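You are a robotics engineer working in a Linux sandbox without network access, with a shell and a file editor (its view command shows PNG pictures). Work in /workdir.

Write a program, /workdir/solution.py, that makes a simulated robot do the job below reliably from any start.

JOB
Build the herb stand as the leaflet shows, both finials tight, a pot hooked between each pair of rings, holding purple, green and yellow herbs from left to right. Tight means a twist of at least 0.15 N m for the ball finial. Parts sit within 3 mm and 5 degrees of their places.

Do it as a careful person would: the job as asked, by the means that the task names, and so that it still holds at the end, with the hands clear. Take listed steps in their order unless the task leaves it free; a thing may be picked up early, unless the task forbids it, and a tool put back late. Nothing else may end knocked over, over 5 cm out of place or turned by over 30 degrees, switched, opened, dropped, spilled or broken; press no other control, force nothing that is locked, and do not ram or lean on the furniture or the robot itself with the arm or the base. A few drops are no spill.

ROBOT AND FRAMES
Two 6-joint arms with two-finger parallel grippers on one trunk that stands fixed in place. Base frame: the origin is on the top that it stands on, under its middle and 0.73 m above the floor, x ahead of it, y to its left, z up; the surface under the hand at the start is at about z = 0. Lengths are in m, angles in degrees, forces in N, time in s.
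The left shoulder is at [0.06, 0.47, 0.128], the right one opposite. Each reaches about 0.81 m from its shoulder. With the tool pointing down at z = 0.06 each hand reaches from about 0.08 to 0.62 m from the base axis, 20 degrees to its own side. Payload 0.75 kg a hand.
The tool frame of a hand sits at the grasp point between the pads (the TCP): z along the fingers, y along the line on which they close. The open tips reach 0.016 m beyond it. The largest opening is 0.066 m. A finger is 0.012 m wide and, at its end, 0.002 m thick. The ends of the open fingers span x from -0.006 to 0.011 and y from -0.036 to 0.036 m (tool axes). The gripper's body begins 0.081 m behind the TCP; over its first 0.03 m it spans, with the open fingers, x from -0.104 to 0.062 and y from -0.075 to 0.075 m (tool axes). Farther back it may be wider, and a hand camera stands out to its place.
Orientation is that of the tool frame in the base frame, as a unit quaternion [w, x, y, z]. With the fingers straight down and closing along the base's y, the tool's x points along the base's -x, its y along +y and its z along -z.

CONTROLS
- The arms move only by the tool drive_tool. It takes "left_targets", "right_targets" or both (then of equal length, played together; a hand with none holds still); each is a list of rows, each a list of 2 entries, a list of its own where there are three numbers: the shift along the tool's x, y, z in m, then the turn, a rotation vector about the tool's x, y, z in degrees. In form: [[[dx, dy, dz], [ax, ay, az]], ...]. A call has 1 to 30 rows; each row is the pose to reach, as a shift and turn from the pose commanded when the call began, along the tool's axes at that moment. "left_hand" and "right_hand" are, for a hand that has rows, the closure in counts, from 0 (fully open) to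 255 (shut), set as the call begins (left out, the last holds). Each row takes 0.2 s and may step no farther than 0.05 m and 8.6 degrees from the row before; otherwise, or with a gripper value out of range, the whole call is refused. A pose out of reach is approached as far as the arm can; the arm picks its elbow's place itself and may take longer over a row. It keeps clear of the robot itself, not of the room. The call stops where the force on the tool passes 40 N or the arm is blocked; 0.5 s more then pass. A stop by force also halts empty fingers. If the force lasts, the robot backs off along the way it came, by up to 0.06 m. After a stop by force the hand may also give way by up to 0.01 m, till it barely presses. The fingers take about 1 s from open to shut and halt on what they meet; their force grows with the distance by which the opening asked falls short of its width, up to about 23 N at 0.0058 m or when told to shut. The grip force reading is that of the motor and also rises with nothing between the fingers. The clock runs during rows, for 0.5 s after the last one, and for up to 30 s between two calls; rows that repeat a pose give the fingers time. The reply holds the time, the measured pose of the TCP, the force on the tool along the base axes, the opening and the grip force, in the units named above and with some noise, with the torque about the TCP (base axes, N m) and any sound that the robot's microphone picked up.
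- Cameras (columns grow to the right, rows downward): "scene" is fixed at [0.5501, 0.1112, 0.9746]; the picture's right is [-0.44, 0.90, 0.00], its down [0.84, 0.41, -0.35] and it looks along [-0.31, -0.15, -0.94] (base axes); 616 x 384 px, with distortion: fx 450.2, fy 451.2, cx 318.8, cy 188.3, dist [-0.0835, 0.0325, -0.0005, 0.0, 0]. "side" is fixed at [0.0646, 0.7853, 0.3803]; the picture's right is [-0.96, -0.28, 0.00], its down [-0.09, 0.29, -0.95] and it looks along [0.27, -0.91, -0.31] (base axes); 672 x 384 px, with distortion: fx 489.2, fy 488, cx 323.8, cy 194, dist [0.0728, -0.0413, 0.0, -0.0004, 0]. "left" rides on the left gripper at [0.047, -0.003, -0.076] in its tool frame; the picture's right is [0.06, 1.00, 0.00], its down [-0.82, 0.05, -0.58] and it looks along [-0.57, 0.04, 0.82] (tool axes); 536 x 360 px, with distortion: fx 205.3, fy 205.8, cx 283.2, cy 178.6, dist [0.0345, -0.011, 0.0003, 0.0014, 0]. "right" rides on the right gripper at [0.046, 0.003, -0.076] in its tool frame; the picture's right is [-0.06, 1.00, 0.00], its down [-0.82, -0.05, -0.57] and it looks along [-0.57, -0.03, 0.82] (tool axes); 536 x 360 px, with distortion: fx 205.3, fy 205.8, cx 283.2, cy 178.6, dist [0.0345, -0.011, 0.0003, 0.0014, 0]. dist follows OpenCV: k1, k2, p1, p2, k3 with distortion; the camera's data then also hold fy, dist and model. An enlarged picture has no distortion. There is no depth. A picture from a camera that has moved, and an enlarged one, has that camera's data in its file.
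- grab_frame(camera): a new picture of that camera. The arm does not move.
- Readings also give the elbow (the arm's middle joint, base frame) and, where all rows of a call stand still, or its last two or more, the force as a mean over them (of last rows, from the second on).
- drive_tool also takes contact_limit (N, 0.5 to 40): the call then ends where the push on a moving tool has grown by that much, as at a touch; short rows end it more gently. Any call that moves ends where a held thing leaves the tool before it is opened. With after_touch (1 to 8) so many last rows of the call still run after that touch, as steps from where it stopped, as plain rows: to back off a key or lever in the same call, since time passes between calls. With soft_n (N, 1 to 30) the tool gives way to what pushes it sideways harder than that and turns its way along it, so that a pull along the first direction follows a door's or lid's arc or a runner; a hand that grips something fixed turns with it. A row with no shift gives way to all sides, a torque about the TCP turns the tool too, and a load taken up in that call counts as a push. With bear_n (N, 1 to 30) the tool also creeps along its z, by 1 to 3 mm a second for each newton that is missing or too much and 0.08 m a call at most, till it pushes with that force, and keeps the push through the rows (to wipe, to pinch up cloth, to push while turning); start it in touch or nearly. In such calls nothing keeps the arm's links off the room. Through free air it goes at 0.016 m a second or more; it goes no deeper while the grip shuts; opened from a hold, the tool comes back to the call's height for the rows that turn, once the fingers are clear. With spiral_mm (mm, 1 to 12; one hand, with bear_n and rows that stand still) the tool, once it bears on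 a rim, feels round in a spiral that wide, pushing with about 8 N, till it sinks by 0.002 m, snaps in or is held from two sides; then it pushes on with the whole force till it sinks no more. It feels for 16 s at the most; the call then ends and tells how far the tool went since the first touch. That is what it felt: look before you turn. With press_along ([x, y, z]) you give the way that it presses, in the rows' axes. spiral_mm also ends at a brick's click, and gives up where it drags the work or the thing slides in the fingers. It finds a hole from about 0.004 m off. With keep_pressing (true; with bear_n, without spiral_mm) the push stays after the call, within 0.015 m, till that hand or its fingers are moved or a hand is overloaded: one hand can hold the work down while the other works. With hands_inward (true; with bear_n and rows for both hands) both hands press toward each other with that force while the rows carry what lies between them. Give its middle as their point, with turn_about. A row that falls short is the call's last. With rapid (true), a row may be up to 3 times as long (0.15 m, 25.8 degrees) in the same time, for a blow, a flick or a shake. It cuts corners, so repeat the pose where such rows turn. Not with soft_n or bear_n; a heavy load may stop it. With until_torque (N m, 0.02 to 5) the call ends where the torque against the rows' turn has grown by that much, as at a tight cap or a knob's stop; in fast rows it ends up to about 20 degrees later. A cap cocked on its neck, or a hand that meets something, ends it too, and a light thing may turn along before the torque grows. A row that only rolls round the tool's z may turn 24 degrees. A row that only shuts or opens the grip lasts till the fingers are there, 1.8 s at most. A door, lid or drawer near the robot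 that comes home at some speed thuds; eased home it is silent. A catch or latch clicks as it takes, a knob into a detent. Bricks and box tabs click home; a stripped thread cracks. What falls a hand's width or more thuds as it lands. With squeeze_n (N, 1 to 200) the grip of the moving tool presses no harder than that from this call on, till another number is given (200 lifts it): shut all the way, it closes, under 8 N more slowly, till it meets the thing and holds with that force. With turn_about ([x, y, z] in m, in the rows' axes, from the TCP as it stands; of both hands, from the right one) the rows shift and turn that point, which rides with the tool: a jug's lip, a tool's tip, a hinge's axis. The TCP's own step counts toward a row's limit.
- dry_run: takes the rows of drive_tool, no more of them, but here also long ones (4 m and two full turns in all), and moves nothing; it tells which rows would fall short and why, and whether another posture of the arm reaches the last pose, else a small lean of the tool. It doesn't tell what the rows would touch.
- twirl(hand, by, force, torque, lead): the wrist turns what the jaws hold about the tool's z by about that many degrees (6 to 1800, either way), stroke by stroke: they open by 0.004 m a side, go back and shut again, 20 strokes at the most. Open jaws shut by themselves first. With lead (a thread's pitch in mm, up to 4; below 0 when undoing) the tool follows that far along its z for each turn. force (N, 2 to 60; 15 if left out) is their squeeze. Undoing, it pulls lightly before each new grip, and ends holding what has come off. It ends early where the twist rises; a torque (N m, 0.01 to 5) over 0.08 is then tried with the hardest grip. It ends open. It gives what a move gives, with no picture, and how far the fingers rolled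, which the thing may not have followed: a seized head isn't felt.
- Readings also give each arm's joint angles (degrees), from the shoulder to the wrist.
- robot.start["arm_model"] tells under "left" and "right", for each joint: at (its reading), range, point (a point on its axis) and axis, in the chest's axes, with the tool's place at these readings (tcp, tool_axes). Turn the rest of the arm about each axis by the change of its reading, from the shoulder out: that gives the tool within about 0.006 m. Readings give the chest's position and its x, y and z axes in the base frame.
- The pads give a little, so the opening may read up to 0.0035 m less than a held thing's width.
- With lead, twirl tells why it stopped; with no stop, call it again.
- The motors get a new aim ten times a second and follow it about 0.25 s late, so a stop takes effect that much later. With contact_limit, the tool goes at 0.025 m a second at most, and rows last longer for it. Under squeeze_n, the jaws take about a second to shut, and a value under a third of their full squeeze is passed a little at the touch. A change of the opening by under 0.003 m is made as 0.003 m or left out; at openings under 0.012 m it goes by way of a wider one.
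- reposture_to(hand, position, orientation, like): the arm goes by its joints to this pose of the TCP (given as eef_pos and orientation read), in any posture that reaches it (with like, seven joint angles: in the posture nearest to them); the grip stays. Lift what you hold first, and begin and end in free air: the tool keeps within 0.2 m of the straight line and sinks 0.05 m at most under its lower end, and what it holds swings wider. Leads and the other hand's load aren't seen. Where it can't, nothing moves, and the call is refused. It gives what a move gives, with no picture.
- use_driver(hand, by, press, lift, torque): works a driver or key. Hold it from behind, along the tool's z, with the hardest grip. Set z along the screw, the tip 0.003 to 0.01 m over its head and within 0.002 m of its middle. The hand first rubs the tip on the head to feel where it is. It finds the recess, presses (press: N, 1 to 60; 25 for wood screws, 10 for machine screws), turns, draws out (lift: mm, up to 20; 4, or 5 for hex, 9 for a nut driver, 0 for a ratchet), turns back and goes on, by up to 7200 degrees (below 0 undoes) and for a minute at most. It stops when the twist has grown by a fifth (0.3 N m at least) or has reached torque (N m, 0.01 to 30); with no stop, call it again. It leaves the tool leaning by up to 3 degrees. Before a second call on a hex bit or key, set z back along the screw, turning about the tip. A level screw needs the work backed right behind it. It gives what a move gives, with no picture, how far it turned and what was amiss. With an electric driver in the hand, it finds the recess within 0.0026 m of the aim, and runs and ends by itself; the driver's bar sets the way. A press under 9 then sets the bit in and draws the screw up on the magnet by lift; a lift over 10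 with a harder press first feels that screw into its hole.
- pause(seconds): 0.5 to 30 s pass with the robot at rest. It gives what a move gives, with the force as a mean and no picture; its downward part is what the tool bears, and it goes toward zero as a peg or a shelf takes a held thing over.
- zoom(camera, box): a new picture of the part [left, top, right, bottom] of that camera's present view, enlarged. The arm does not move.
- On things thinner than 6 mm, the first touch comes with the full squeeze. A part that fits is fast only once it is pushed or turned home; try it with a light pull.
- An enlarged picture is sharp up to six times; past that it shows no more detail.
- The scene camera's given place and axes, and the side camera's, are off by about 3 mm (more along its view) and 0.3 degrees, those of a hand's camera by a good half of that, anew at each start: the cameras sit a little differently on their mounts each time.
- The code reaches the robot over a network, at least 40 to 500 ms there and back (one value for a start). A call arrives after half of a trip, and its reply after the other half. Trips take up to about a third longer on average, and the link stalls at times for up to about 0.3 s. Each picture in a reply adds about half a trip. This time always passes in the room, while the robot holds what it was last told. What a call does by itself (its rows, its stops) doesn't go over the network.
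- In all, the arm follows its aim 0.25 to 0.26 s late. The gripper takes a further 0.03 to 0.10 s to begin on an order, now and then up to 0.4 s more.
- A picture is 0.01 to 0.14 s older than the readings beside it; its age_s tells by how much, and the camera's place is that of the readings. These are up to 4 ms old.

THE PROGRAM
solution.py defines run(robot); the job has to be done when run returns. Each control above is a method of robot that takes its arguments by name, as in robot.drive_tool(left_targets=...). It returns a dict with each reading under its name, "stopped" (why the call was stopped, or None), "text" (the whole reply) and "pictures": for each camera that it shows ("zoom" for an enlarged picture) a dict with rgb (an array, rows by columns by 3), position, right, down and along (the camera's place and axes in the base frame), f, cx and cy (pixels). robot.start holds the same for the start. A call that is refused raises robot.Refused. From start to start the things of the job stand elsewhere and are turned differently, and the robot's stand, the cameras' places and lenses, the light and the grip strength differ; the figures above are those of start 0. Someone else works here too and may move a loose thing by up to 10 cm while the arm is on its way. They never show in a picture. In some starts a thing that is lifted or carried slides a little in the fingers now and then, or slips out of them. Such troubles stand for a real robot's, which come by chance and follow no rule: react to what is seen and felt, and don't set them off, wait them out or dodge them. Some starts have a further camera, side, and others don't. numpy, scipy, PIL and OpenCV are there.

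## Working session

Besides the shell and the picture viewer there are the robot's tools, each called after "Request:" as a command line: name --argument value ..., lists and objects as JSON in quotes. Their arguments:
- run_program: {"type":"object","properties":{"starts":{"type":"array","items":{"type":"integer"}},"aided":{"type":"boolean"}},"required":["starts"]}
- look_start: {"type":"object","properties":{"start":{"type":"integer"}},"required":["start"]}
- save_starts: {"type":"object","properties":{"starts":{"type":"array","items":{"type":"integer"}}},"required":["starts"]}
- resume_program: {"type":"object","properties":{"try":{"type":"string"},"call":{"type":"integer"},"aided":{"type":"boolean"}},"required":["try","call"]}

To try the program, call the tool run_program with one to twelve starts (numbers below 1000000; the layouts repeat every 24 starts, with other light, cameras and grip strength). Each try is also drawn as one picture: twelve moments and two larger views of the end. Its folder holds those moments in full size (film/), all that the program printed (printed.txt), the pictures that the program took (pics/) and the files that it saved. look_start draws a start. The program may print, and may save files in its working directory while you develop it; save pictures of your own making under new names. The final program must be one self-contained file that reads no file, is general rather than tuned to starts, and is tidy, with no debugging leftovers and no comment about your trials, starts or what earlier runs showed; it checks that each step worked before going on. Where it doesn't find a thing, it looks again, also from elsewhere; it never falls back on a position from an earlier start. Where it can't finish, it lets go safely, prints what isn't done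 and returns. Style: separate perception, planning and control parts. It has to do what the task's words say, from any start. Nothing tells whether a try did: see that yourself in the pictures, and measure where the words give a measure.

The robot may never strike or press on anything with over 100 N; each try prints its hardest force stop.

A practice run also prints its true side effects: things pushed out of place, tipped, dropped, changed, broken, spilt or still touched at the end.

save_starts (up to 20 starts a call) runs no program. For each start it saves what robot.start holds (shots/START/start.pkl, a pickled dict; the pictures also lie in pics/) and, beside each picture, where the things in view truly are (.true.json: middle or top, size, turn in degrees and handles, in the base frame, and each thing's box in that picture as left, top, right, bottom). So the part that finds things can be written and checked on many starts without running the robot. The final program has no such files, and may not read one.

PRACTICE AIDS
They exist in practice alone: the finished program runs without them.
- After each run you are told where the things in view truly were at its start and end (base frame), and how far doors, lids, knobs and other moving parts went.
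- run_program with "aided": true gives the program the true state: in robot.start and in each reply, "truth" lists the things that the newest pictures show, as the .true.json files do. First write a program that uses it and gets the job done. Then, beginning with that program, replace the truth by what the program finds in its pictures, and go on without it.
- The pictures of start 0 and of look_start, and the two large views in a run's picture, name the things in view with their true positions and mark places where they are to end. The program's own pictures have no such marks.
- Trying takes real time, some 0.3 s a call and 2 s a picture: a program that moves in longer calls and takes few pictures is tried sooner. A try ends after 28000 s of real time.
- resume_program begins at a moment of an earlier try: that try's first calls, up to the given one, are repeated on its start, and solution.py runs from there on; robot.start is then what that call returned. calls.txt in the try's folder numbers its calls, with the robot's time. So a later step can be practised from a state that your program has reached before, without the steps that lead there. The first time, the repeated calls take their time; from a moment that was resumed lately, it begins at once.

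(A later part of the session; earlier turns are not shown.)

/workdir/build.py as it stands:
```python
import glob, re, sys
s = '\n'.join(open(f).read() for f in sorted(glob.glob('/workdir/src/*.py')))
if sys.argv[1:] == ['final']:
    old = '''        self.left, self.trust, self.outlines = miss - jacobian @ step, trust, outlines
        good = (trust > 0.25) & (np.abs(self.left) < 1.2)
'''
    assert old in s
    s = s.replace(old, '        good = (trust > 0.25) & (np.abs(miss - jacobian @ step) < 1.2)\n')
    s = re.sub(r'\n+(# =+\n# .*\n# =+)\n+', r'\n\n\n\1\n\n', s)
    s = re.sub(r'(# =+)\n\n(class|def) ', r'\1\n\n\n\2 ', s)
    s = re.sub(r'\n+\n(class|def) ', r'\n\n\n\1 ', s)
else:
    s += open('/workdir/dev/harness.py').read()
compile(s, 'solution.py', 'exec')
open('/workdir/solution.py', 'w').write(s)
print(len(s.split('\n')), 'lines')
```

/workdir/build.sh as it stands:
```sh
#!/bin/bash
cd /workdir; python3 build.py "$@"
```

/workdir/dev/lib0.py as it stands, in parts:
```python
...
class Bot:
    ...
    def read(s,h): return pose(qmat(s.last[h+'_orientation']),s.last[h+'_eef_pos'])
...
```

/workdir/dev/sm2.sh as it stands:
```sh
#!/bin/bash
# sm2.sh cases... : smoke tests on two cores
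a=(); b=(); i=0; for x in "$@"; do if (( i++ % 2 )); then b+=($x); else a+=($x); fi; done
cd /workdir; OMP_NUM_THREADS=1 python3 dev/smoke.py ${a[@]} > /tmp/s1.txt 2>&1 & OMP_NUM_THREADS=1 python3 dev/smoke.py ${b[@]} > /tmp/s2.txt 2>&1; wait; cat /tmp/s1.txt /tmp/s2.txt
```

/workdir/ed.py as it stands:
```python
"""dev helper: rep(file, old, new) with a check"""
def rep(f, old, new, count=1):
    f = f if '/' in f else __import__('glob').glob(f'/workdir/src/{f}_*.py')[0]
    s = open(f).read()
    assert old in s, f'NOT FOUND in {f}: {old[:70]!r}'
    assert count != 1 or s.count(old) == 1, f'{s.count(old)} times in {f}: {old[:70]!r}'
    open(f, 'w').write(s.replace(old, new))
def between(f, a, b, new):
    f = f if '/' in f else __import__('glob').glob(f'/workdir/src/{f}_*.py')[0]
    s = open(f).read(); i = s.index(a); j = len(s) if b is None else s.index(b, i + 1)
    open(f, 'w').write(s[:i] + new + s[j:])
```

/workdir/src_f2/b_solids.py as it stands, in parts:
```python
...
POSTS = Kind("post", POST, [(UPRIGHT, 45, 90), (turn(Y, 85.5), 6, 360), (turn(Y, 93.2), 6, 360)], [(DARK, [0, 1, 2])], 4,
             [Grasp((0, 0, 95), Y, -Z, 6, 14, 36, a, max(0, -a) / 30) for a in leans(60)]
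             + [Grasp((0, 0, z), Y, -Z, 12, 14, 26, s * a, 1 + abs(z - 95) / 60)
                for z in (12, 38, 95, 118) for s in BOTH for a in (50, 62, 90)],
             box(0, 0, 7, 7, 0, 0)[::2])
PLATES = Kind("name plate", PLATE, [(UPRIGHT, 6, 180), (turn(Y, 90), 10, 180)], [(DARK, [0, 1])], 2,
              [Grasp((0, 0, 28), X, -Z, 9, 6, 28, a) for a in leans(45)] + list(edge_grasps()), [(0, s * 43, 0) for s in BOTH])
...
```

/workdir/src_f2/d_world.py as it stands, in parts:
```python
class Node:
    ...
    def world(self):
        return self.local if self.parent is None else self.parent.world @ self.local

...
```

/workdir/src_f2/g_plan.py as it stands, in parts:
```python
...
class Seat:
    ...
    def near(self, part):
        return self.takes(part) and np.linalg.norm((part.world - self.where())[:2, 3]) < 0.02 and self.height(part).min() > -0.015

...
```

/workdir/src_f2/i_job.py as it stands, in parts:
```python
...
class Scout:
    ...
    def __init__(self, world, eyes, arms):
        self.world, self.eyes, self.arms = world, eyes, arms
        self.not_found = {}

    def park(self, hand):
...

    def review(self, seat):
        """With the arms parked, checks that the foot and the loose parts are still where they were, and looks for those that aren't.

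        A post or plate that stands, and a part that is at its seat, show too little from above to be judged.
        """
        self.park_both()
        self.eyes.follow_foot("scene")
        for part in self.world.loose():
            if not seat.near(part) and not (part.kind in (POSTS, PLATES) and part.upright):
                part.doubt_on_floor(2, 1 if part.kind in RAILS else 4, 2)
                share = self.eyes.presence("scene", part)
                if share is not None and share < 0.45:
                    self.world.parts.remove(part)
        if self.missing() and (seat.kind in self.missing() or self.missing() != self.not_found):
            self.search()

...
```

View /workdir/v/m.png

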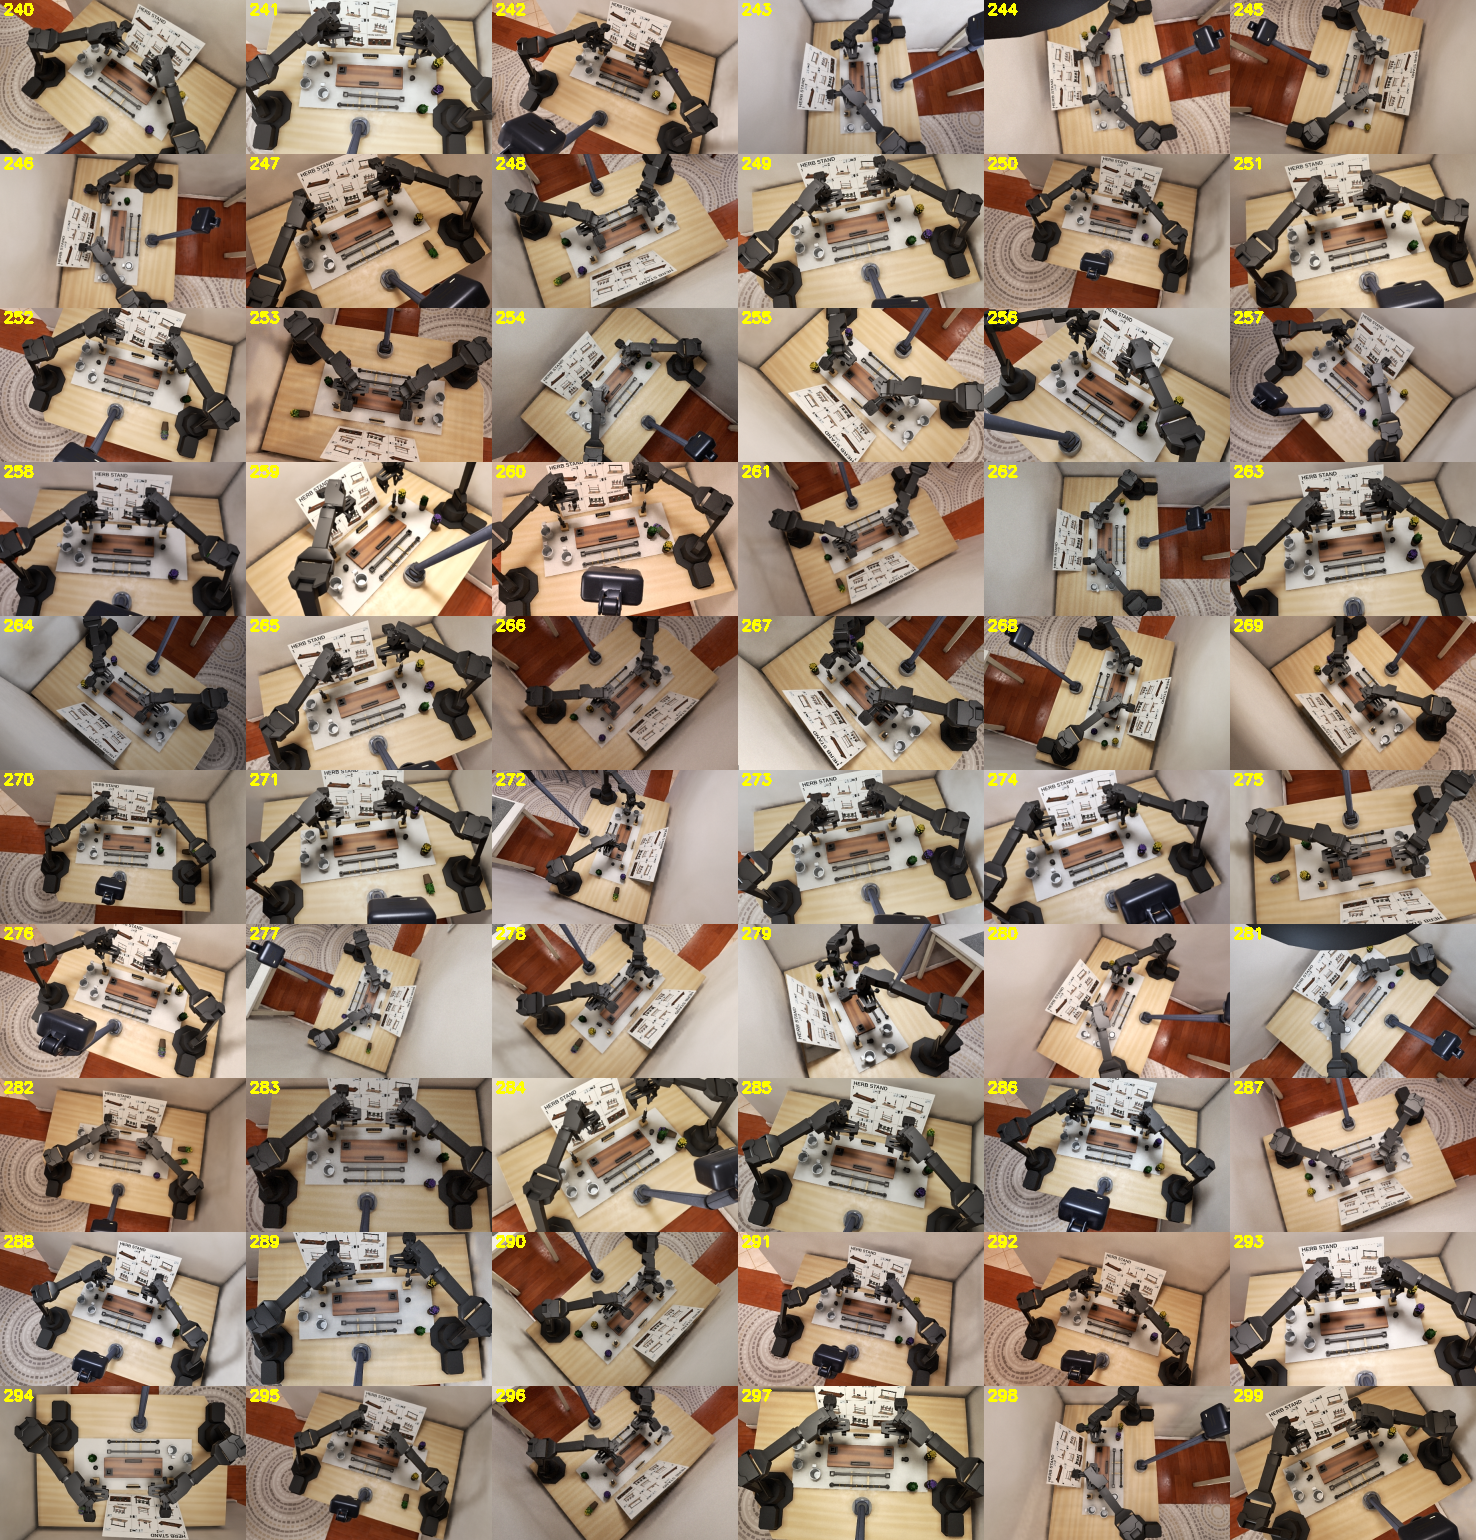

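```bash
cd /workdir && python3 - <<'E'
exec(open('/workdir/ed.py').read())
rep('i','''        self.not_found = {}
''','''        self.not_found, self.missed = {}, []
''')
rep('i','''    def review(self, seat):
''','''    def screened(self, part):
        """Whether the scene camera has missed a part at its place before, and another camera has found it there after all."""
        missed = any(old.kind is part.kind and np.linalg.norm(old.middle - part.middle) < 0.01 for old in self.missed)
        return missed and part.spotter not in ("scene", None)

    def review(self, seat):
''')
rep('i','''            if not seat.near(part) and not (part.kind in (POSTS, PLATES) and part.upright):
''','''            if not (seat.near(part) or (part.kind in (POSTS, PLATES) and part.upright) or self.screened(part)):
''')
rep('i','''                    self.world.parts.remove(part)
''','''                    self.world.parts.remove(part)
                    self.missed.append(part)
''')
E
./build.sh && cat dev/conf.json && dev/sm2.sh 0 2 | cut -c1-150
```

```text
2845 lines
{"cap":5400}
--- 0 None cpu 51 t 797
--- 2 None cpu 48 t 769
```

Request:
run_program --starts '[259,260,266,272,276,277,279,281,282,254,285,287]' --aided true

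```text
start 259: the program ran to its end; ended at 1344 s after 955 calls; force stops 0; side effects: none; picture: runs/042_start259/film.png
truly, at the start (base frame, m): name plate middle [0.375, -0.033, 0.026], turned -90.0 degrees; square post middle [0.34, -0.258, 0.086], turned -90.0 degrees; square rail middle [0.164, -0.033, 0.026], turned -90.0 degrees; hanging pot middle [0.342, 0.298, 0.049], turned -5.0 degrees; round rail middle [0.106, -0.033, 0.024], turned -90.0 degrees; purple lavender bunch middle [0.089, -0.306, 0.06], turned -107.0 degrees; yellow camomile bunch middle [0.342, -0.336, 0.06], turned -157.0 degrees; hanging pot middle [0.213, 0.281, 0.049], turned 86.0 degrees; green basil bunch middle [0.215, -0.379, 0.06], turned 114.0 degrees; square post middle [0.34, 0.192, 0.086], turned -90.0 degrees; hanging pot middle [0.166, 0.192, 0.049], turned -90.0 degrees; ball finial middle [0.26, 0.192, 0.027], turned -90.0 degrees; ball finial middle [0.26, -0.258, 0.027], turned -90.0 degrees; herb stand foot middle [0.26, -0.033, 0.032], turned -90.0 degrees; leaflet middle [0.515, -0.031, 0.133], turned -88.0 degrees; white work board middle [0.24, -0.033, 0.017], turned -90.0 degrees
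truly, at the end (base frame, m): name plate middle [0.22, -0.033, 0.046], turned -90.0 degrees; square post middle [0.284, -0.178, 0.106], turned -3.0 degrees; square rail middle [0.285, -0.032, 0.105], turned -90.0 degrees; hanging pot middle [0.258, -0.119, 0.133], turned -90.0 degrees; round rail middle [0.285, -0.033, 0.166], turned -90.0 degrees; purple lavender bunch middle [0.249, 0.055, 0.148], turned 13.0 degrees; yellow camomile bunch middle [0.247, -0.118, 0.148], turned 173.0 degrees; hanging pot middle [0.258, -0.032, 0.133], turned -90.0 degrees; green basil bunch middle [0.248, -0.033, 0.148], turned 84.0 degrees; square post middle [0.285, 0.112, 0.106], turned -93.0 degrees; hanging pot middle [0.258, 0.055, 0.134], turned -90.0 degrees; ball finial middle [0.285, 0.112, 0.192], turned 151.0 degrees; ball finial middle [0.284, -0.178, 0.192], turned -99.0 degrees

start 260: the program ran to its end; ended at 1501 s after 1032 calls; force stops 0; side effects: none; picture: runs/042_start260/film.png
truly, at the start (base frame, m): name plate middle [0.375, -0.033, 0.026], turned -90.0 degrees; square post middle [0.34, -0.258, 0.086], turned -90.0 degrees; square rail middle [0.164, -0.033, 0.026], turned -90.0 degrees; hanging pot middle [0.326, 0.287, 0.049], turned -90.0 degrees; round rail middle [0.106, -0.033, 0.024], turned -90.0 degrees; purple lavender bunch middle [0.205, -0.329, 0.03], turned 130.0 degrees; yellow camomile bunch middle [0.098, -0.325, 0.06], turned 138.0 degrees; hanging pot middle [0.211, 0.287, 0.049], turned -90.0 degrees; green basil bunch middle [0.194, -0.265, 0.06], turned 167.0 degrees; square post middle [0.34, 0.192, 0.086], turned -90.0 degrees; hanging pot middle [0.166, 0.192, 0.049], turned -90.0 degrees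; ball finial middle [0.272, 0.205, 0.021], turned -6.0 degrees; ball finial middle [0.26, -0.258, 0.027], turned -90.0 degrees; herb stand foot middle [0.26, -0.033, 0.032], turned -90.0 degrees; leaflet middle [0.522, -0.007, 0.133], turned -88.0 degrees; white work board middle [0.24, -0.033, 0.017], turned -90.0 degrees
truly, at the end (base frame, m): name plate middle [0.22, -0.033, 0.046], turned -90.0 degrees; square post middle [0.284, -0.178, 0.106], turned -3.0 degrees; square rail middle [0.285, -0.033, 0.105], turned -90.0 degrees; hanging pot middle [0.258, -0.032, 0.133], turned -90.0 degrees; round rail middle [0.285, -0.033, 0.166], turned -90.0 degrees; purple lavender bunch middle [0.248, 0.056, 0.148], turned 180.0 degrees; yellow camomile bunch middle [0.249, -0.121, 0.148], turned -133.0 degrees; hanging pot middle [0.258, -0.121, 0.133], turned -90.0 degrees; green basil bunch middle [0.247, -0.034, 0.148], turned 91.0 degrees; square post middle [0.285, 0.112, 0.106], turned -92.0 degrees; hanging pot middle [0.258, 0.056, 0.134], turned -90.0 degrees; ball finial middle [0.285, 0.112, 0.192], turned 80.0 degrees; ball finial middle [0.284, -0.178, 0.192], turned 81.0 degrees

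start 266: the program ran to its end; ended at 2210 s after 1205 calls; force stops 0; side effects: none; picture: runs/042_start266/film.png
truly, at the start (base frame, m): name plate middle [0.475, -0.033, 0.026], turned -90.0 degrees; square post middle [0.44, -0.258, 0.086], turned -90.0 degrees; square rail middle [0.264, -0.033, 0.026], turned -90.0 degrees; hanging pot middle [0.432, 0.299, 0.049], turned -104.0 degrees; round rail middle [0.206, -0.033, 0.024], turned -90.0 degrees; purple lavender bunch middle [0.452, -0.339, 0.06], turned 145.0 degrees; yellow camomile bunch middle [0.26, -0.272, 0.06], turned 80.0 degrees; hanging pot middle [0.319, 0.29, 0.049], turned -132.0 degrees; green basil bunch middle [0.227, -0.385, 0.06], turned -140.0 degrees; square post middle [0.44, 0.192, 0.086], turned -90.0 degrees; hanging pot middle [0.266, 0.192, 0.049], turned -90.0 degrees; ball finial middle [0.38, 0.203, 0.021], turned 5.0 degrees; ball finial middle [0.36, -0.258, 0.027], turned -90.0 degrees; herb stand foot middle [0.36, -0.033, 0.032], turned -90.0 degrees; white work board middle [0.34, -0.033, 0.017], turned -90.0 degrees; leaflet middle [0.631, 0.008, 0.133], turned -92.0 degrees
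truly, at the end (base frame, m): name plate middle [0.32, -0.032, 0.046], turned -90.0 degrees; square post middle [0.385, -0.177, 0.106], turned -93.0 degrees; square rail middle [0.385, -0.032, 0.105], turned -90.0 degrees; hanging pot middle [0.358, -0.12, 0.133], turned -90.0 degrees; round rail middle [0.384, -0.032, 0.166], turned -90.0 degrees; purple lavender bunch middle [0.348, 0.055, 0.148], turned 170.0 degrees; yellow camomile bunch middle [0.347, -0.119, 0.148], turned 20.0 degrees; hanging pot middle [0.358, -0.031, 0.133], turned -90.0 degrees; green basil bunch middle [0.347, -0.031, 0.148], turned 146.0 degrees; square post middle [0.384, 0.113, 0.106], turned 178.0 degrees; hanging pot middle [0.358, 0.055, 0.134], turned -90.0 degrees; ball finial middle [0.383, 0.113, 0.192], turned 168.0 degrees; ball finial middle [0.384, -0.177, 0.192], turned -95.0 degrees

start 272: the program ran to its end; ended at 2119 s after 1281 calls; force stops 0; side effects: none; picture: runs/042_start272/film.png
truly, at the start (base frame, m): name plate middle [0.475, 0.017, 0.026], turned -90.0 degrees; square post middle [0.44, -0.208, 0.086], turned -90.0 degrees; square rail middle [0.264, 0.017, 0.026], turned -90.0 degrees; hanging pot middle [0.426, 0.337, 0.049], turned -90.0 degrees; round rail middle [0.206, 0.017, 0.024], turned -90.0 degrees; purple lavender bunch middle [0.474, -0.287, 0.06], turned 179.0 degrees; yellow camomile bunch middle [0.462, -0.425, 0.022], turned -175.0 degrees; hanging pot middle [0.298, 0.326, 0.049], turned 88.0 degrees; green basil bunch middle [0.28, -0.314, 0.06], turned -170.0 degrees; square post middle [0.44, 0.242, 0.086], turned -90.0 degrees; hanging pot middle [0.266, 0.242, 0.049], turned -90.0 degrees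; ball finial middle [0.36, 0.242, 0.027], turned -90.0 degrees; ball finial middle [0.36, -0.208, 0.027], turned -90.0 degrees; herb stand foot middle [0.36, 0.017, 0.032], turned -90.0 degrees; white work board middle [0.34, 0.017, 0.017], turned -90.0 degrees; leaflet middle [0.623, -0.066, 0.133], turned -93.0 degrees
truly, at the end (base frame, m): name plate middle [0.32, 0.017, 0.046], turned -90.0 degrees; square post middle [0.384, -0.128, 0.106], turned -3.0 degrees; square rail middle [0.385, 0.017, 0.105], turned -90.0 degrees; hanging pot middle [0.357, -0.07, 0.133], turned -90.0 degrees; round rail middle [0.383, 0.017, 0.166], turned -90.0 degrees; purple lavender bunch middle [0.347, 0.108, 0.147], turned 149.0 degrees; yellow camomile bunch middle [0.347, -0.068, 0.147], turned -90.0 degrees; hanging pot middle [0.357, 0.016, 0.133], turned -90.0 degrees; green basil bunch middle [0.346, 0.016, 0.147], turned 125.0 degrees; square post middle [0.384, 0.162, 0.106], turned -93.0 degrees; hanging pot middle [0.357, 0.107, 0.133], turned -90.0 degrees; ball finial middle [0.383, 0.162, 0.192], turned -128.0 degrees; ball finial middle [0.383, -0.128, 0.192], turned -93.0 degrees

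start 276: the program ran to its end; ended at 1350 s after 956 calls; force stops 0; side effects: none; picture: runs/042_start276/film.png
truly, at the start (base frame, m): name plate middle [0.375, -0.033, 0.026], turned -90.0 degrees; square post middle [0.34, -0.258, 0.086], turned -90.0 degrees; square rail middle [0.164, -0.033, 0.026], turned -90.0 degrees; hanging pot middle [0.326, 0.287, 0.049], turned -90.0 degrees; round rail middle [0.106, -0.033, 0.024], turned -90.0 degrees; purple lavender bunch middle [-0.023, -0.313, 0.022], turned -79.0 degrees; yellow camomile bunch middle [0.354, -0.322, 0.06], turned -114.0 degrees; hanging pot middle [0.211, 0.287, 0.049], turned -90.0 degrees; green basil bunch middle [0.184, -0.376, 0.06], turned -115.0 degrees; square post middle [0.34, 0.192, 0.086], turned -90.0 degrees; hanging pot middle [0.166, 0.192, 0.049], turned -90.0 degrees; ball finial middle [0.26, 0.192, 0.027], turned -90.0 degrees; ball finial middle [0.26, -0.258, 0.027], turned -90.0 degrees; herb stand foot middle [0.26, -0.033, 0.032], turned -90.0 degrees; white work board middle [0.24, -0.033, 0.017], turned -90.0 degrees; leaflet middle [0.53, -0.009, 0.133], turned -93.0 degrees
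truly, at the end (base frame, m): name plate middle [0.22, -0.032, 0.046], turned -90.0 degrees; square post middle [0.284, -0.178, 0.106], turned -3.0 degrees; square rail middle [0.285, -0.033, 0.105], turned -90.0 degrees; hanging pot middle [0.258, -0.12, 0.133], turned -90.0 degrees; round rail middle [0.284, -0.033, 0.166], turned -90.0 degrees; purple lavender bunch middle [0.248, 0.055, 0.147], turned 44.0 degrees; yellow camomile bunch middle [0.247, -0.12, 0.147], turned -144.0 degrees; hanging pot middle [0.258, -0.032, 0.133], turned -90.0 degrees; green basil bunch middle [0.245, -0.031, 0.147], turned -160.0 degrees; square post middle [0.285, 0.112, 0.106], turned -93.0 degrees; hanging pot middle [0.258, 0.055, 0.133], turned -90.0 degrees; ball finial middle [0.284, 0.112, 0.192], turned -145.0 degrees; ball finial middle [0.284, -0.178, 0.192], turned -79.0 degrees

start 277: the program ran to its end; ended at 1559 s after 945 calls; force stops 0; side effects: none; picture: runs/042_start277/film.png
truly, at the start (base frame, m): name plate middle [0.425, 0.017, 0.026], turned -90.0 degrees; square post middle [0.39, -0.208, 0.086], turned -90.0 degrees; square rail middle [0.214, 0.017, 0.026], turned -90.0 degrees; hanging pot middle [0.376, 0.337, 0.049], turned -90.0 degrees; round rail middle [0.156, 0.017, 0.024], turned -90.0 degrees; purple lavender bunch middle [0.143, -0.199, 0.06], turned -100.0 degrees; yellow camomile bunch middle [0.458, -0.409, 0.022], turned -171.0 degrees; hanging pot middle [0.261, 0.337, 0.049], turned -90.0 degrees; green basil bunch middle [0.266, -0.275, 0.06], turned -5.0 degrees; square post middle [0.39, 0.242, 0.086], turned -90.0 degrees; hanging pot middle [0.216, 0.242, 0.049], turned -90.0 degrees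; ball finial middle [0.31, 0.242, 0.027], turned -90.0 degrees; ball finial middle [0.31, -0.208, 0.027], turned -90.0 degrees; herb stand foot middle [0.31, 0.017, 0.032], turned -90.0 degrees; white work board middle [0.29, 0.017, 0.017], turned -90.0 degrees; leaflet middle [0.582, 0.023, 0.133], turned -91.0 degrees
truly, at the end (base frame, m): name plate middle [0.269, 0.017, 0.046], turned -91.0 degrees; square post middle [0.333, -0.129, 0.106], turned -3.0 degrees; square rail middle [0.334, 0.017, 0.105], turned -90.0 degrees; hanging pot middle [0.306, -0.07, 0.133], turned -90.0 degrees; round rail middle [0.333, 0.017, 0.166], turned -91.0 degrees; purple lavender bunch middle [0.298, 0.104, 0.148], turned -26.0 degrees; yellow camomile bunch middle [0.296, -0.068, 0.147], turned -30.0 degrees; hanging pot middle [0.307, 0.016, 0.133], turned -90.0 degrees; green basil bunch middle [0.297, 0.015, 0.148], turned -66.0 degrees; square post middle [0.335, 0.161, 0.106], turned 177.0 degrees; hanging pot middle [0.308, 0.104, 0.133], turned -90.0 degrees; ball finial middle [0.334, 0.161, 0.192], turned -130.0 degrees; ball finial middle [0.332, -0.129, 0.192], turned 34.0 degrees

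start 279: the program ran to its end; ended at 1879 s after 1242 calls; force stops 0; side effects: none; picture: runs/042_start279/film.png
truly, at the start (base frame, m): name plate middle [0.425, 0.017, 0.026], turned -90.0 degrees; square post middle [0.39, -0.208, 0.086], turned -90.0 degrees; square rail middle [0.214, 0.017, 0.026], turned -90.0 degrees; hanging pot middle [0.376, 0.337, 0.049], turned -90.0 degrees; round rail middle [0.156, 0.017, 0.024], turned -90.0 degrees; purple lavender bunch middle [0.161, -0.296, 0.06], turned -148.0 degrees; yellow camomile bunch middle [0.443, -0.293, 0.06], turned -127.0 degrees; hanging pot middle [0.259, 0.344, 0.049], turned -126.0 degrees; green basil bunch middle [0.32, -0.284, 0.06], turned 162.0 degrees; square post middle [0.39, 0.242, 0.086], turned -90.0 degrees; hanging pot middle [0.216, 0.242, 0.049], turned -90.0 degrees; ball finial middle [0.318, 0.254, 0.021], turned 59.0 degrees; ball finial middle [0.31, -0.208, 0.027], turned -90.0 degrees; herb stand foot middle [0.31, 0.017, 0.032], turned -90.0 degrees; white work board middle [0.29, 0.017, 0.017], turned -90.0 degrees; leaflet middle [0.569, 0.006, 0.133], turned -93.0 degrees
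truly, at the end (base frame, m): name plate middle [0.27, 0.016, 0.046], turned -90.0 degrees; square post middle [0.333, -0.129, 0.106], turned -2.0 degrees; square rail middle [0.334, 0.016, 0.105], turned -90.0 degrees; hanging pot middle [0.307, 0.016, 0.133], turned -90.0 degrees; round rail middle [0.333, 0.017, 0.166], turned -90.0 degrees; purple lavender bunch middle [0.297, 0.103, 0.147], turned 92.0 degrees; yellow camomile bunch middle [0.296, -0.073, 0.147], turned -157.0 degrees; hanging pot middle [0.306, -0.072, 0.133], turned -90.0 degrees; green basil bunch middle [0.296, 0.016, 0.147], turned 146.0 degrees; square post middle [0.334, 0.161, 0.106], turned 177.0 degrees; hanging pot middle [0.307, 0.103, 0.133], turned -90.0 degrees; ball finial middle [0.333, 0.161, 0.192], turned 139.0 degrees; ball finial middle [0.332, -0.129, 0.192], turned -80.0 degrees

start 281: the program ran to its end; ended at 1408 s after 960 calls; force stops 0; side effects: none; picture: runs/042_start281/film.png
truly, at the start (base frame, m): name plate middle [0.425, 0.017, 0.026], turned -90.0 degrees; square post middle [0.39, -0.208, 0.086], turned -90.0 degrees; square rail middle [0.214, 0.017, 0.026], turned -90.0 degrees; hanging pot middle [0.376, 0.337, 0.049], turned -90.0 degrees; round rail middle [0.156, 0.017, 0.024], turned -90.0 degrees; purple lavender bunch middle [0.159, -0.189, 0.06], turned -170.0 degrees; yellow camomile bunch middle [0.443, -0.303, 0.06], turned -148.0 degrees; hanging pot middle [0.25, 0.352, 0.049], turned -56.0 degrees; green basil bunch middle [0.169, -0.295, 0.06], turned 29.0 degrees; square post middle [0.39, 0.242, 0.086], turned -90.0 degrees; hanging pot middle [0.216, 0.242, 0.049], turned -90.0 degrees; ball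 finial middle [0.31, 0.242, 0.027], turned -90.0 degrees; ball finial middle [0.31, -0.208, 0.027], turned -90.0 degrees; herb stand foot middle [0.31, 0.017, 0.032], turned -90.0 degrees; white work board middle [0.29, 0.017, 0.017], turned -90.0 degrees; leaflet middle [0.574, 0.033, 0.133], turned -86.0 degrees
truly, at the end (base frame, m): name plate middle [0.27, 0.017, 0.046], turned -90.0 degrees; square post middle [0.334, -0.129, 0.106], turned -3.0 degrees; square rail middle [0.335, 0.017, 0.105], turned -90.0 degrees; hanging pot middle [0.308, 0.016, 0.133], turned -90.0 degrees; round rail middle [0.334, 0.017, 0.166], turned -90.0 degrees; purple lavender bunch middle [0.299, 0.104, 0.148], turned -95.0 degrees; yellow camomile bunch middle [0.298, -0.071, 0.147], turned -179.0 degrees; hanging pot middle [0.307, -0.07, 0.133], turned -90.0 degrees; green basil bunch middle [0.298, 0.017, 0.148], turned -108.0 degrees; square post middle [0.335, 0.162, 0.106], turned 177.0 degrees; hanging pot middle [0.308, 0.105, 0.133], turned -90.0 degrees; ball finial middle [0.334, 0.162, 0.192], turned -128.0 degrees; ball finial middle [0.333, -0.129, 0.192], turned -95.0 degrees

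start 282: the program ran to its end; ended at 1424 s after 1016 calls; force stops 0; side effects: none; picture: runs/042_start282/film.png
truly, at the start (base frame, m): name plate middle [0.425, 0.017, 0.026], turned -90.0 degrees; square post middle [0.39, -0.208, 0.086], turned -90.0 degrees; square rail middle [0.214, 0.017, 0.026], turned -90.0 degrees; hanging pot middle [0.376, 0.337, 0.049], turned -90.0 degrees; round rail middle [0.156, 0.017, 0.024], turned -90.0 degrees; purple lavender bunch middle [0.146, -0.252, 0.06], turned 174.0 degrees; yellow camomile bunch middle [0.373, -0.442, 0.022], turned -174.0 degrees; hanging pot middle [0.26, 0.331, 0.049], turned -2.0 degrees; green basil bunch middle [0.276, -0.424, 0.022], turned -168.0 degrees; square post middle [0.39, 0.242, 0.086], turned -90.0 degrees; hanging pot middle [0.216, 0.242, 0.049], turned -90.0 degrees; ball finial middle [0.31, 0.242, 0.027], turned -90.0 degrees; ball finial middle [0.31, -0.208, 0.027], turned -90.0 degrees; herb stand foot middle [0.31, 0.017, 0.032], turned -90.0 degrees; white work board middle [0.29, 0.017, 0.017], turned -90.0 degrees; leaflet middle [0.561, -0.012, 0.133], turned -90.0 degrees
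truly, at the end (base frame, m): name plate middle [0.269, 0.017, 0.046], turned -90.0 degrees; square post middle [0.333, -0.129, 0.106], turned -2.0 degrees; square rail middle [0.334, 0.017, 0.105], turned -90.0 degrees; hanging pot middle [0.306, -0.071, 0.133], turned -90.0 degrees; round rail middle [0.333, 0.017, 0.166], turned -90.0 degrees; purple lavender bunch middle [0.295, 0.105, 0.148], turned 84.0 degrees; yellow camomile bunch middle [0.295, -0.069, 0.147], turned -45.0 degrees; hanging pot middle [0.307, 0.017, 0.133], turned -90.0 degrees; green basil bunch middle [0.296, 0.018, 0.147], turned -151.0 degrees; square post middle [0.334, 0.162, 0.106], turned 177.0 degrees; hanging pot middle [0.307, 0.104, 0.133], turned -90.0 degrees; ball finial middle [0.333, 0.162, 0.192], turned -128.0 degrees; ball finial middle [0.332, -0.129, 0.192], turned -98.0 degrees

start 254: the program ran to its end; ended at 1812 s after 1259 calls; force stops 0; side effects: none; picture: runs/042_start254/film.png
truly, at the start (base frame, m): name plate middle [0.475, -0.033, 0.026], turned -90.0 degrees; square post middle [0.44, -0.258, 0.086], turned -90.0 degrees; square rail middle [0.264, -0.033, 0.026], turned -90.0 degrees; hanging pot middle [0.426, 0.287, 0.049], turned -90.0 degrees; round rail middle [0.206, -0.033, 0.024], turned -90.0 degrees; purple lavender bunch middle [0.331, -0.464, 0.022], turned 10.0 degrees; yellow camomile bunch middle [0.352, -0.324, 0.06], turned 177.0 degrees; hanging pot middle [0.311, 0.287, 0.049], turned -90.0 degrees; green basil bunch middle [0.249, -0.308, 0.06], turned -149.0 degrees; square post middle [0.44, 0.192, 0.086], turned -90.0 degrees; hanging pot middle [0.266, 0.192, 0.049], turned -90.0 degrees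; ball finial middle [0.36, 0.192, 0.027], turned -90.0 degrees; ball finial middle [0.349, -0.26, 0.021], turned -92.0 degrees; herb stand foot middle [0.36, -0.033, 0.032], turned -90.0 degrees; white work board middle [0.34, -0.033, 0.017], turned -90.0 degrees; leaflet middle [0.622, 0.035, 0.133], turned -91.0 degrees
truly, at the end (base frame, m): name plate middle [0.32, -0.033, 0.046], turned -90.0 degrees; square post middle [0.384, -0.178, 0.106], turned 177.0 degrees; square rail middle [0.384, -0.033, 0.105], turned -90.0 degrees; hanging pot middle [0.357, -0.122, 0.133], turned -90.0 degrees; round rail middle [0.384, -0.032, 0.166], turned -90.0 degrees; purple lavender bunch middle [0.348, 0.055, 0.148], turned 150.0 degrees; yellow camomile bunch middle [0.346, -0.121, 0.147], turned 131.0 degrees; hanging pot middle [0.357, -0.032, 0.133], turned -90.0 degrees; green basil bunch middle [0.348, -0.032, 0.147], turned 165.0 degrees; square post middle [0.384, 0.112, 0.106], turned 177.0 degrees; hanging pot middle [0.358, 0.054, 0.133], turned -90.0 degrees; ball finial middle [0.383, 0.112, 0.192], turned -125.0 degrees; ball finial middle [0.383, -0.178, 0.192], turned 100.0 degrees

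start 285: the program ran to its end; ended at 1513 s after 1034 calls; force stops 0; side effects: none; picture: runs/042_start285/film.png
truly, at the start (base frame, m): name plate middle [0.425, 0.017, 0.026], turned -90.0 degrees; square post middle [0.39, -0.208, 0.086], turned -90.0 degrees; square rail middle [0.214, 0.017, 0.026], turned -90.0 degrees; hanging pot middle [0.362, 0.322, 0.049], turned -64.0 degrees; round rail middle [0.156, 0.017, 0.024], turned -90.0 degrees; purple lavender bunch middle [0.198, -0.297, 0.06], turned -114.0 degrees; yellow camomile bunch middle [0.537, -0.327, 0.022], turned -84.0 degrees; hanging pot middle [0.261, 0.337, 0.049], turned -90.0 degrees; green basil bunch middle [0.325, -0.324, 0.06], turned -48.0 degrees; square post middle [0.39, 0.242, 0.086], turned -90.0 degrees; hanging pot middle [0.216, 0.242, 0.049], turned -90.0 degrees; ball finial middle [0.31, 0.242, 0.027], turned -90.0 degrees; ball finial middle [0.315, -0.222, 0.021], turned -4.0 degrees; herb stand foot middle [0.31, 0.017, 0.032], turned -90.0 degrees; white work board middle [0.29, 0.017, 0.017], turned -90.0 degrees; leaflet middle [0.585, -0.056, 0.133], turned -90.0 degrees
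truly, at the end (base frame, m): name plate middle [0.269, 0.017, 0.046], turned -90.0 degrees; square post middle [0.333, -0.129, 0.106], turned -3.0 degrees; square rail middle [0.334, 0.017, 0.105], turned -90.0 degrees; hanging pot middle [0.307, 0.018, 0.133], turned -90.0 degrees; round rail middle [0.333, 0.017, 0.166], turned -90.0 degrees; purple lavender bunch middle [0.297, 0.107, 0.148], turned 168.0 degrees; yellow camomile bunch middle [0.297, -0.069, 0.148], turned -22.0 degrees; hanging pot middle [0.306, -0.07, 0.133], turned -90.0 degrees; green basil bunch middle [0.297, 0.017, 0.148], turned -48.0 degrees; square post middle [0.334, 0.162, 0.106], turned 177.0 degrees; hanging pot middle [0.308, 0.106, 0.133], turned -90.0 degrees; ball finial middle [0.334, 0.162, 0.192], turned -127.0 degrees; ball finial middle [0.332, -0.129, 0.192], turned 68.0 degrees

start 287: the program ran to its end; ended at 1254 s after 993 calls; force stops 0; side effects: none; picture: runs/042_start287/film.png
truly, at the start (base frame, m): name plate middle [0.425, -0.033, 0.026], turned -90.0 degrees; square post middle [0.39, -0.258, 0.086], turned -90.0 degrees; square rail middle [0.214, -0.033, 0.026], turned -90.0 degrees; hanging pot middle [0.376, 0.287, 0.049], turned -90.0 degrees; round rail middle [0.156, -0.033, 0.024], turned -90.0 degrees; purple lavender bunch middle [0.198, -0.325, 0.06], turned -166.0 degrees; yellow camomile bunch middle [0.374, -0.384, 0.06], turned 73.0 degrees; hanging pot middle [0.261, 0.287, 0.049], turned -90.0 degrees; green basil bunch middle [0.277, -0.372, 0.06], turned -28.0 degrees; square post middle [0.39, 0.192, 0.086], turned -90.0 degrees; hanging pot middle [0.216, 0.192, 0.049], turned -90.0 degrees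; ball finial middle [0.31, 0.192, 0.027], turned -90.0 degrees; ball finial middle [0.31, -0.258, 0.027], turned -90.0 degrees; herb stand foot middle [0.31, -0.033, 0.032], turned -90.0 degrees; white work board middle [0.29, -0.033, 0.017], turned -90.0 degrees; leaflet middle [0.565, -0.036, 0.133], turned -90.0 degrees
truly, at the end (base frame, m): name plate middle [0.27, -0.033, 0.046], turned -90.0 degrees; square post middle [0.334, -0.178, 0.106], turned -3.0 degrees; square rail middle [0.335, -0.033, 0.105], turned -90.0 degrees; hanging pot middle [0.307, -0.119, 0.133], turned -90.0 degrees; round rail middle [0.334, -0.032, 0.166], turned -90.0 degrees; purple lavender bunch middle [0.297, 0.054, 0.148], turned -106.0 degrees; yellow camomile bunch middle [0.297, -0.119, 0.147], turned 58.0 degrees; hanging pot middle [0.308, -0.032, 0.133], turned -90.0 degrees; green basil bunch middle [0.296, -0.031, 0.148], turned -59.0 degrees; square post middle [0.334, 0.112, 0.106], turned 177.0 degrees; hanging pot middle [0.308, 0.054, 0.133], turned -90.0 degrees; ball finial middle [0.334, 0.113, 0.192], turned -142.0 degrees; ball finial middle [0.333, -0.178, 0.192], turned -100.0 degrees
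```

```bash
cd /workdir; for r in runs/042_*; do echo "##### $r"; grep -av "^   \|^===\|^ROUTE\|^COLOUR True\|^anchor\|^UNDONE ()\|^calls" $r/dev.txt | cut -c1-130 | head -30; grep -a "TIGHT" $r/dev.txt | cut -c1-13 | tr '\n' ' '; grep -a "^COLOUR True" $r/dev.txt | sed 's/.*\[//; s/\]//; s/\. */ /g' | awk '{printf "%s/%s ", $1,$NF}'; echo; done
```

```text
##### runs/042_start254
IN HAND post True d27.9/3.2 E(-0.0 0.1 -0.3 t4/3)
post: the post slid in the right hand and was put back
round rail: the round rail has left the right hand
SEARCH [445] {'round rail': 1}
finial: the finial is not where it was
SEARCH [787] {'finial': 1}
   TIGHT 0.42    TIGHT 0.38 265/275 265/272 104/99 51/43 
##### runs/042_start259
finial: the finial is not where it was
SEARCH [410] {'finial': 1}
green herb: the green herb is not where it was
SEARCH [862] {'herb': 1}
yellow herb: the yellow herb is not where it was
SEARCH [914] {'herb': 1}
   TIGHT 0.38    TIGHT 0.40 277/270 97/101 50/49 
##### runs/042_start260
SEARCH [456] {'pot': 1}
pot: the left arm can't bring the pot there as it is held
CONFIRM purple herb
   TIGHT 0.39    TIGHT 0.40 93/269 95/99 45/49 
##### runs/042_start266
pot: the left arm can't bring the pot there as it is held
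purple herb: the purple herb has left the right hand
SEARCH [1043] {'herb': 1}
IN HAND purple herb True d13.2/23.8 E(-1.8 1.1 2.8 t25/24)
purple herb: the purple herb lies otherwise in the right hand than planned
   TIGHT 0.40    TIGHT 0.38 276/265 278/263 278/262 96/103 44/47 
##### runs/042_start272
finial: the finial is not where it was
SEARCH [684] {'finial': 1}
yellow herb: the yellow herb has left the right hand
SEARCH [1087] {'herb': 1}
yellow herb: the yellow herb is not where it was
SEARCH [1094] {'herb': 1}
yellow herb: the yellow herb is not where it was
SEARCH [1108] {'herb': 1}
yellow herb: the yellow herb is not where it was
SEARCH [1165] {'herb': 1}
   TIGHT 0.40    TIGHT 0.39 268/270 103/102 52/46 52/52 26/27 53/52 
##### runs/042_start276
pot: the left arm can't reach that far
   TIGHT 0.39    TIGHT 0.38 276/264 101/107 48/49 
##### runs/042_start277
   TIGHT 0.38    TIGHT 0.37 265/271 104/99 55/47 55/48 
##### runs/042_start279
IN HAND round rail False d0.0/0.0 E(2.0 88.2 0.1 t0/50)
IN HAND round rail False d0.0/0.0 E(2.7 87.9 1.2 t0/50)
round rail: the round rail is not to be seen in the left hand
round rail: the round rail is not where it was
SEARCH [429] {'round rail': 1}
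SEARCH [863] {'pot': 1}
green herb: the green herb is not where it was
SEARCH [1104] {'herb': 1}
   TIGHT 0.40    TIGHT 0.39 267/267 103/103 52/48 
##### runs/042_start281
pot: the pot is not where it was
SEARCH [662] {'pot': 1}
   TIGHT 0.39    TIGHT 0.39 260/263 107/107 53/52 
##### runs/042_start282
   TIGHT 0.40    TIGHT 0.41 280/271 96/103 96/101 48/44 48/48 
##### runs/042_start285
   TIGHT 0.39    TIGHT 0.43 267/274 105/101 55/45 55/51 
##### runs/042_start287
   TIGHT 0.41    TIGHT 0.38 275/272 99/100 47/46 
```

```bash
cd /workdir && grep -an "has left the right hand" runs/042_start272/dev.txt; awk '/yellow herb has left/{f=1} f' runs/042_start272/dev.txt | cut -c1-150 | head -75
```

```text
441:yellow herb: the yellow herb has left the right hand
yellow herb: the yellow herb has left the right hand
   [1087] foot [0.3 0.2 0. ] r[-0.  -0.  -0.1] scene says [-0.3 -0.3  0. ] r[-0.  -0.  -0.1] 0.89
SEARCH [1087] {'herb': 1}
   [1089] recognise herb 0.69 [  99. -189.   23.] tilt 86 head 40 E(6.1 -1.8 0.8 t86/90)
ROUTE yellow herb at [  99. -189.   23.] tilt 86 spare 1.0: ('left', 3, 2.8, 'direct')
   [1092] missed yellow herb: 0.69/189
   [1092] look l d1.2/0.20 marks 0.98 | yellow herb UNSEEN E(6.1 -1.8 0.8 t86/90)
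yellow herb: the yellow herb is not where it was
   [1094] foot [0.3 0.2 0. ] r[-0.  -0.  -0.1] scene says [-0.3 -0.3  0. ] r[-0.  -0.  -0.1] 0.89
SEARCH [1094] {'herb': 1}
   [1096] recognise herb 0.76 [  94. -195.   23.] tilt 86 head -140 E(0.4 -7.4 0.9 t86/90)
   [1097] recognise herb 0.78 [  94. -195.   23.] tilt 86 head -140 E(0.6 -7.1 1.0 t86/90)
   [1098] recognise herb 0.66 [  99. -188.   23.] tilt 86 head -160 E(6.0 -0.5 0.7 t86/90)
   [1099] recognise herb 0.74 [  94. -195.   23.] tilt 86 head -140 E(0.5 -7.4 1.0 t86/90)
   [1100] recognise herb 0.49 [ 116. -171.   23.] tilt 86 head -160 E(23.0 16.6 0.6 t86/90)
   [1101] recognise herb 0.51 [ 607. -279.   23.] tilt 86 head -20 E(267.8 -297.1 -124.1 t86/2)
   [1103] recognise herb 0.77 [  91. -189.   23.] tilt 86 head -140 E(-2.0 -1.4 1.0 t86/90)
ROUTE yellow herb at [  91. -189.   23.] tilt 86 spare 1.0: ('right', 10, 4.1, 'direct')
   [1106] missed yellow herb: 0.77/174
   [1106] look r d1.5/0.52 marks 0.92 | yellow herb UNSEEN E(-2.0 -1.4 1.0 t86/90)
yellow herb: the yellow herb is not where it was
   [1108] foot [0.3 0.2 0. ] r[-0.  -0.  -0.1] scene says [-0.3 -0.3  0. ] r[-0.  -0.  -0.1] 0.89
SEARCH [1108] {'herb': 1}
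   [1110] recognise herb 0.71 [  99. -190.   23.] tilt 86 head 40 E(6.0 -1.9 0.8 t86/90)
   [1111] recognise herb 0.77 [  94. -195.   23.] tilt 86 head -140 E(0.6 -7.1 1.0 t86/90)
   [1112] recognise herb 0.66 [  99. -188.   23.] tilt 86 head -160 E(6.2 -0.3 0.7 t86/90)
   [1113] recognise herb 0.76 [  94. -195.   23.] tilt 86 head -140 E(0.6 -7.4 1.0 t86/90)
   [1114] recognise herb 0.48 [ 115. -171.   23.] tilt 86 head -160 E(22.4 16.2 0.6 t86/90)
   [1115] recognise herb 0.55 [ 607. -279.   23.] tilt 86 head -20 E(267.0 -296.5 -124.1 t86/2)
   [1117] recognise herb 0.77 [  91. -189.   23.] tilt 86 head -140 E(-2.1 -1.3 1.1 t86/90)
   [1118] recognise herb 0.74 [  91. -189.   23.] tilt 86 head -140 E(-1.9 -1.3 1.1 t86/90)
   [1119] recognise herb 0.41 [ 664. -297.   23.] tilt 86 head -20 E(324.6 -315.1 -124.2 t86/2)
   [1120] recognise herb 0.41 [349. -96.  51.] tilt 86 head -20 E(10.5 -112.3 -96.1 t86/2)
   [1121] recognise herb 0.47 [320. -80.  51.] tilt 86 head 160 E(-18.5 -96.4 -96.0 t86/2)
   [1122] recognise herb 0.62 [323. 132.  51.] tilt 86 head 80 E(-15.4 23.8 -96.1 t86/2)
   [1124] recognise herb 0.71 [  99. -189.   23.] tilt 86 head 40 E(6.0 -1.8 0.8 t86/90)
   [1125] recognise herb 0.77 [  94. -195.   23.] tilt 86 head -140 E(0.6 -7.1 1.0 t86/90)
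   [1126] recognise herb 0.65 [ 100. -188.   23.] tilt 86 head -160 E(6.5 -0.1 0.7 t86/90)
   [1127] recognise herb 0.76 [  94. -195.   23.] tilt 86 head -140 E(0.5 -7.4 1.0 t86/90)
   [1128] recognise herb 0.50 [ 116. -171.   23.] tilt 86 head -160 E(23.4 17.0 0.6 t86/90)
   [1129] recognise herb 0.54 [ 607. -279.   23.] tilt 86 head -20 E(267.2 -296.7 -124.1 t86/2)
   [1131] look l d0.4/0.24 marks 0.97
   [1133] recognise herb 0.25 [658. 140.  23.] tilt 86 head -0 E(318.9 29.8 -124.0 t86/2)
   [1135] look l d0.6/0.14 marks 0.98
   [1137] recognise herb 0.35 [365. 141.  51.] tilt 86 head 20 E(26.3 32.1 -96.2 t86/2)
   [1138] recognise herb 0.50 [363. 120.  51.] tilt 86 head -20 E(24.3 11.9 -96.1 t86/2)
   [1139] recognise herb 0.46 [357. 143.  51.] tilt 86 head 40 E(18.3 34.6 -96.1 t86/2)
   [1140] recognise herb 0.42 [324.  96.  51.] tilt 86 head -100 E(-14.7 -12.7 -96.1 t86/2)
   [1142] look l d0.3/0.15 marks 0.97
   [1144] recognise herb 0.42 [349. 142.  51.] tilt 86 head 60 E(10.1 33.2 -96.0 t86/2)
   [1145] recognise herb 0.20 [333. 144.  51.] tilt 86 head -60 E(-6.1 35.3 -96.3 t86/2)
   [1146] recognise herb 0.10 [344.  55.  51.] tilt 86 head 40 E(5.9 38.7 -96.1 t86/2)
   [1147] recognise herb 0.19 [359.  27.  51.] tilt 86 head -0 E(20.5 10.8 -96.0 t86/2)
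   [1148] recognise herb 0.07 [319.  38.  51.] tilt 86 head 180 E(-19.0 22.0 -96.0 t86/2)
   [1150] look l d0.8/0.15 marks 0.98
   [1152] recognise herb 0.67 [  99. -180.   23.] tilt 86 head 60 E(5.8 7.8 1.0 t86/90)
ROUTE yellow herb at [  99. -180.   23.] tilt 86 spare 1.0: ('right', 3, 2.5, 'direct')
   [1156] look r d2.2/0.19 marks 0.94 | yellow herb 0.63/172 d5.2/9.8 E(2.5 3.8 0.4 t86/90)
COLOUR True yellow herb [26. 27. 27.]
   [1159] foot [-0.1 -0.   0. ] r[-0.  -0.  -0.1] scene says [-0.3 -0.3  0. ] r[-0.  -0.  -0.1] 0.91
   [1160] presence yellow herb 0.7209302325581395
ROUTE yellow herb at [  96. -184.   22.] tilt 86 spare 1.0: ('right', 3, 3.6, 'direct')
   [1163] missed yellow herb: 0.73/191
   [1163] look r d0.8/0.18 marks 0.97 | yellow herb UNSEEN E(2.5 3.8 0.4 t86/90)
yellow herb: the yellow herb is not where it was
   [1165] foot [-0.1 -0.   0. ] r[-0.  -0.  -0.1] scene says [-0.3 -0.3  0. ] r[-0.  -0.  -0.1] 0.92
SEARCH [1165] {'herb': 1}
   [1167] recognise herb 0.69 [  99. -190.   23.] tilt 86 head 40 E(5.9 -2.1 0.8 t86/90)
   [1168] recognise herb 0.78 [  94. -195.   23.] tilt 86 head -140 E(0.7 -7.1 1.0 t86/90)
   [1169] recognise herb 0.70 [  99. -188.   23.] tilt 86 head -160 E(6.1 -0.5 0.7 t86/90)
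   [1170] recognise herb 0.75 [  94. -195.   23.] tilt 86 head -140 E(0.6 -7.4 1.0 t86/90)
   [1171] recognise herb 0.51 [ 117. -170.   23.] tilt 86 head -160 E(23.6 17.2 0.6 t86/90)
   [1172] recognise herb 0.51 [ 607. -279.   23.] tilt 86 head -20 E(267.6 -296.8 -124.1 t86/2)
   [1174] recognise herb 0.77 [  91. -189.   23.] tilt 86 head -140 E(-2.3 -1.2 1.0 t86/90)
   [1175] recognise herb 0.73 [  91. -189.   23.] tilt 86 head -140 E(-2.1 -1.2 1.1 t86/90)
```

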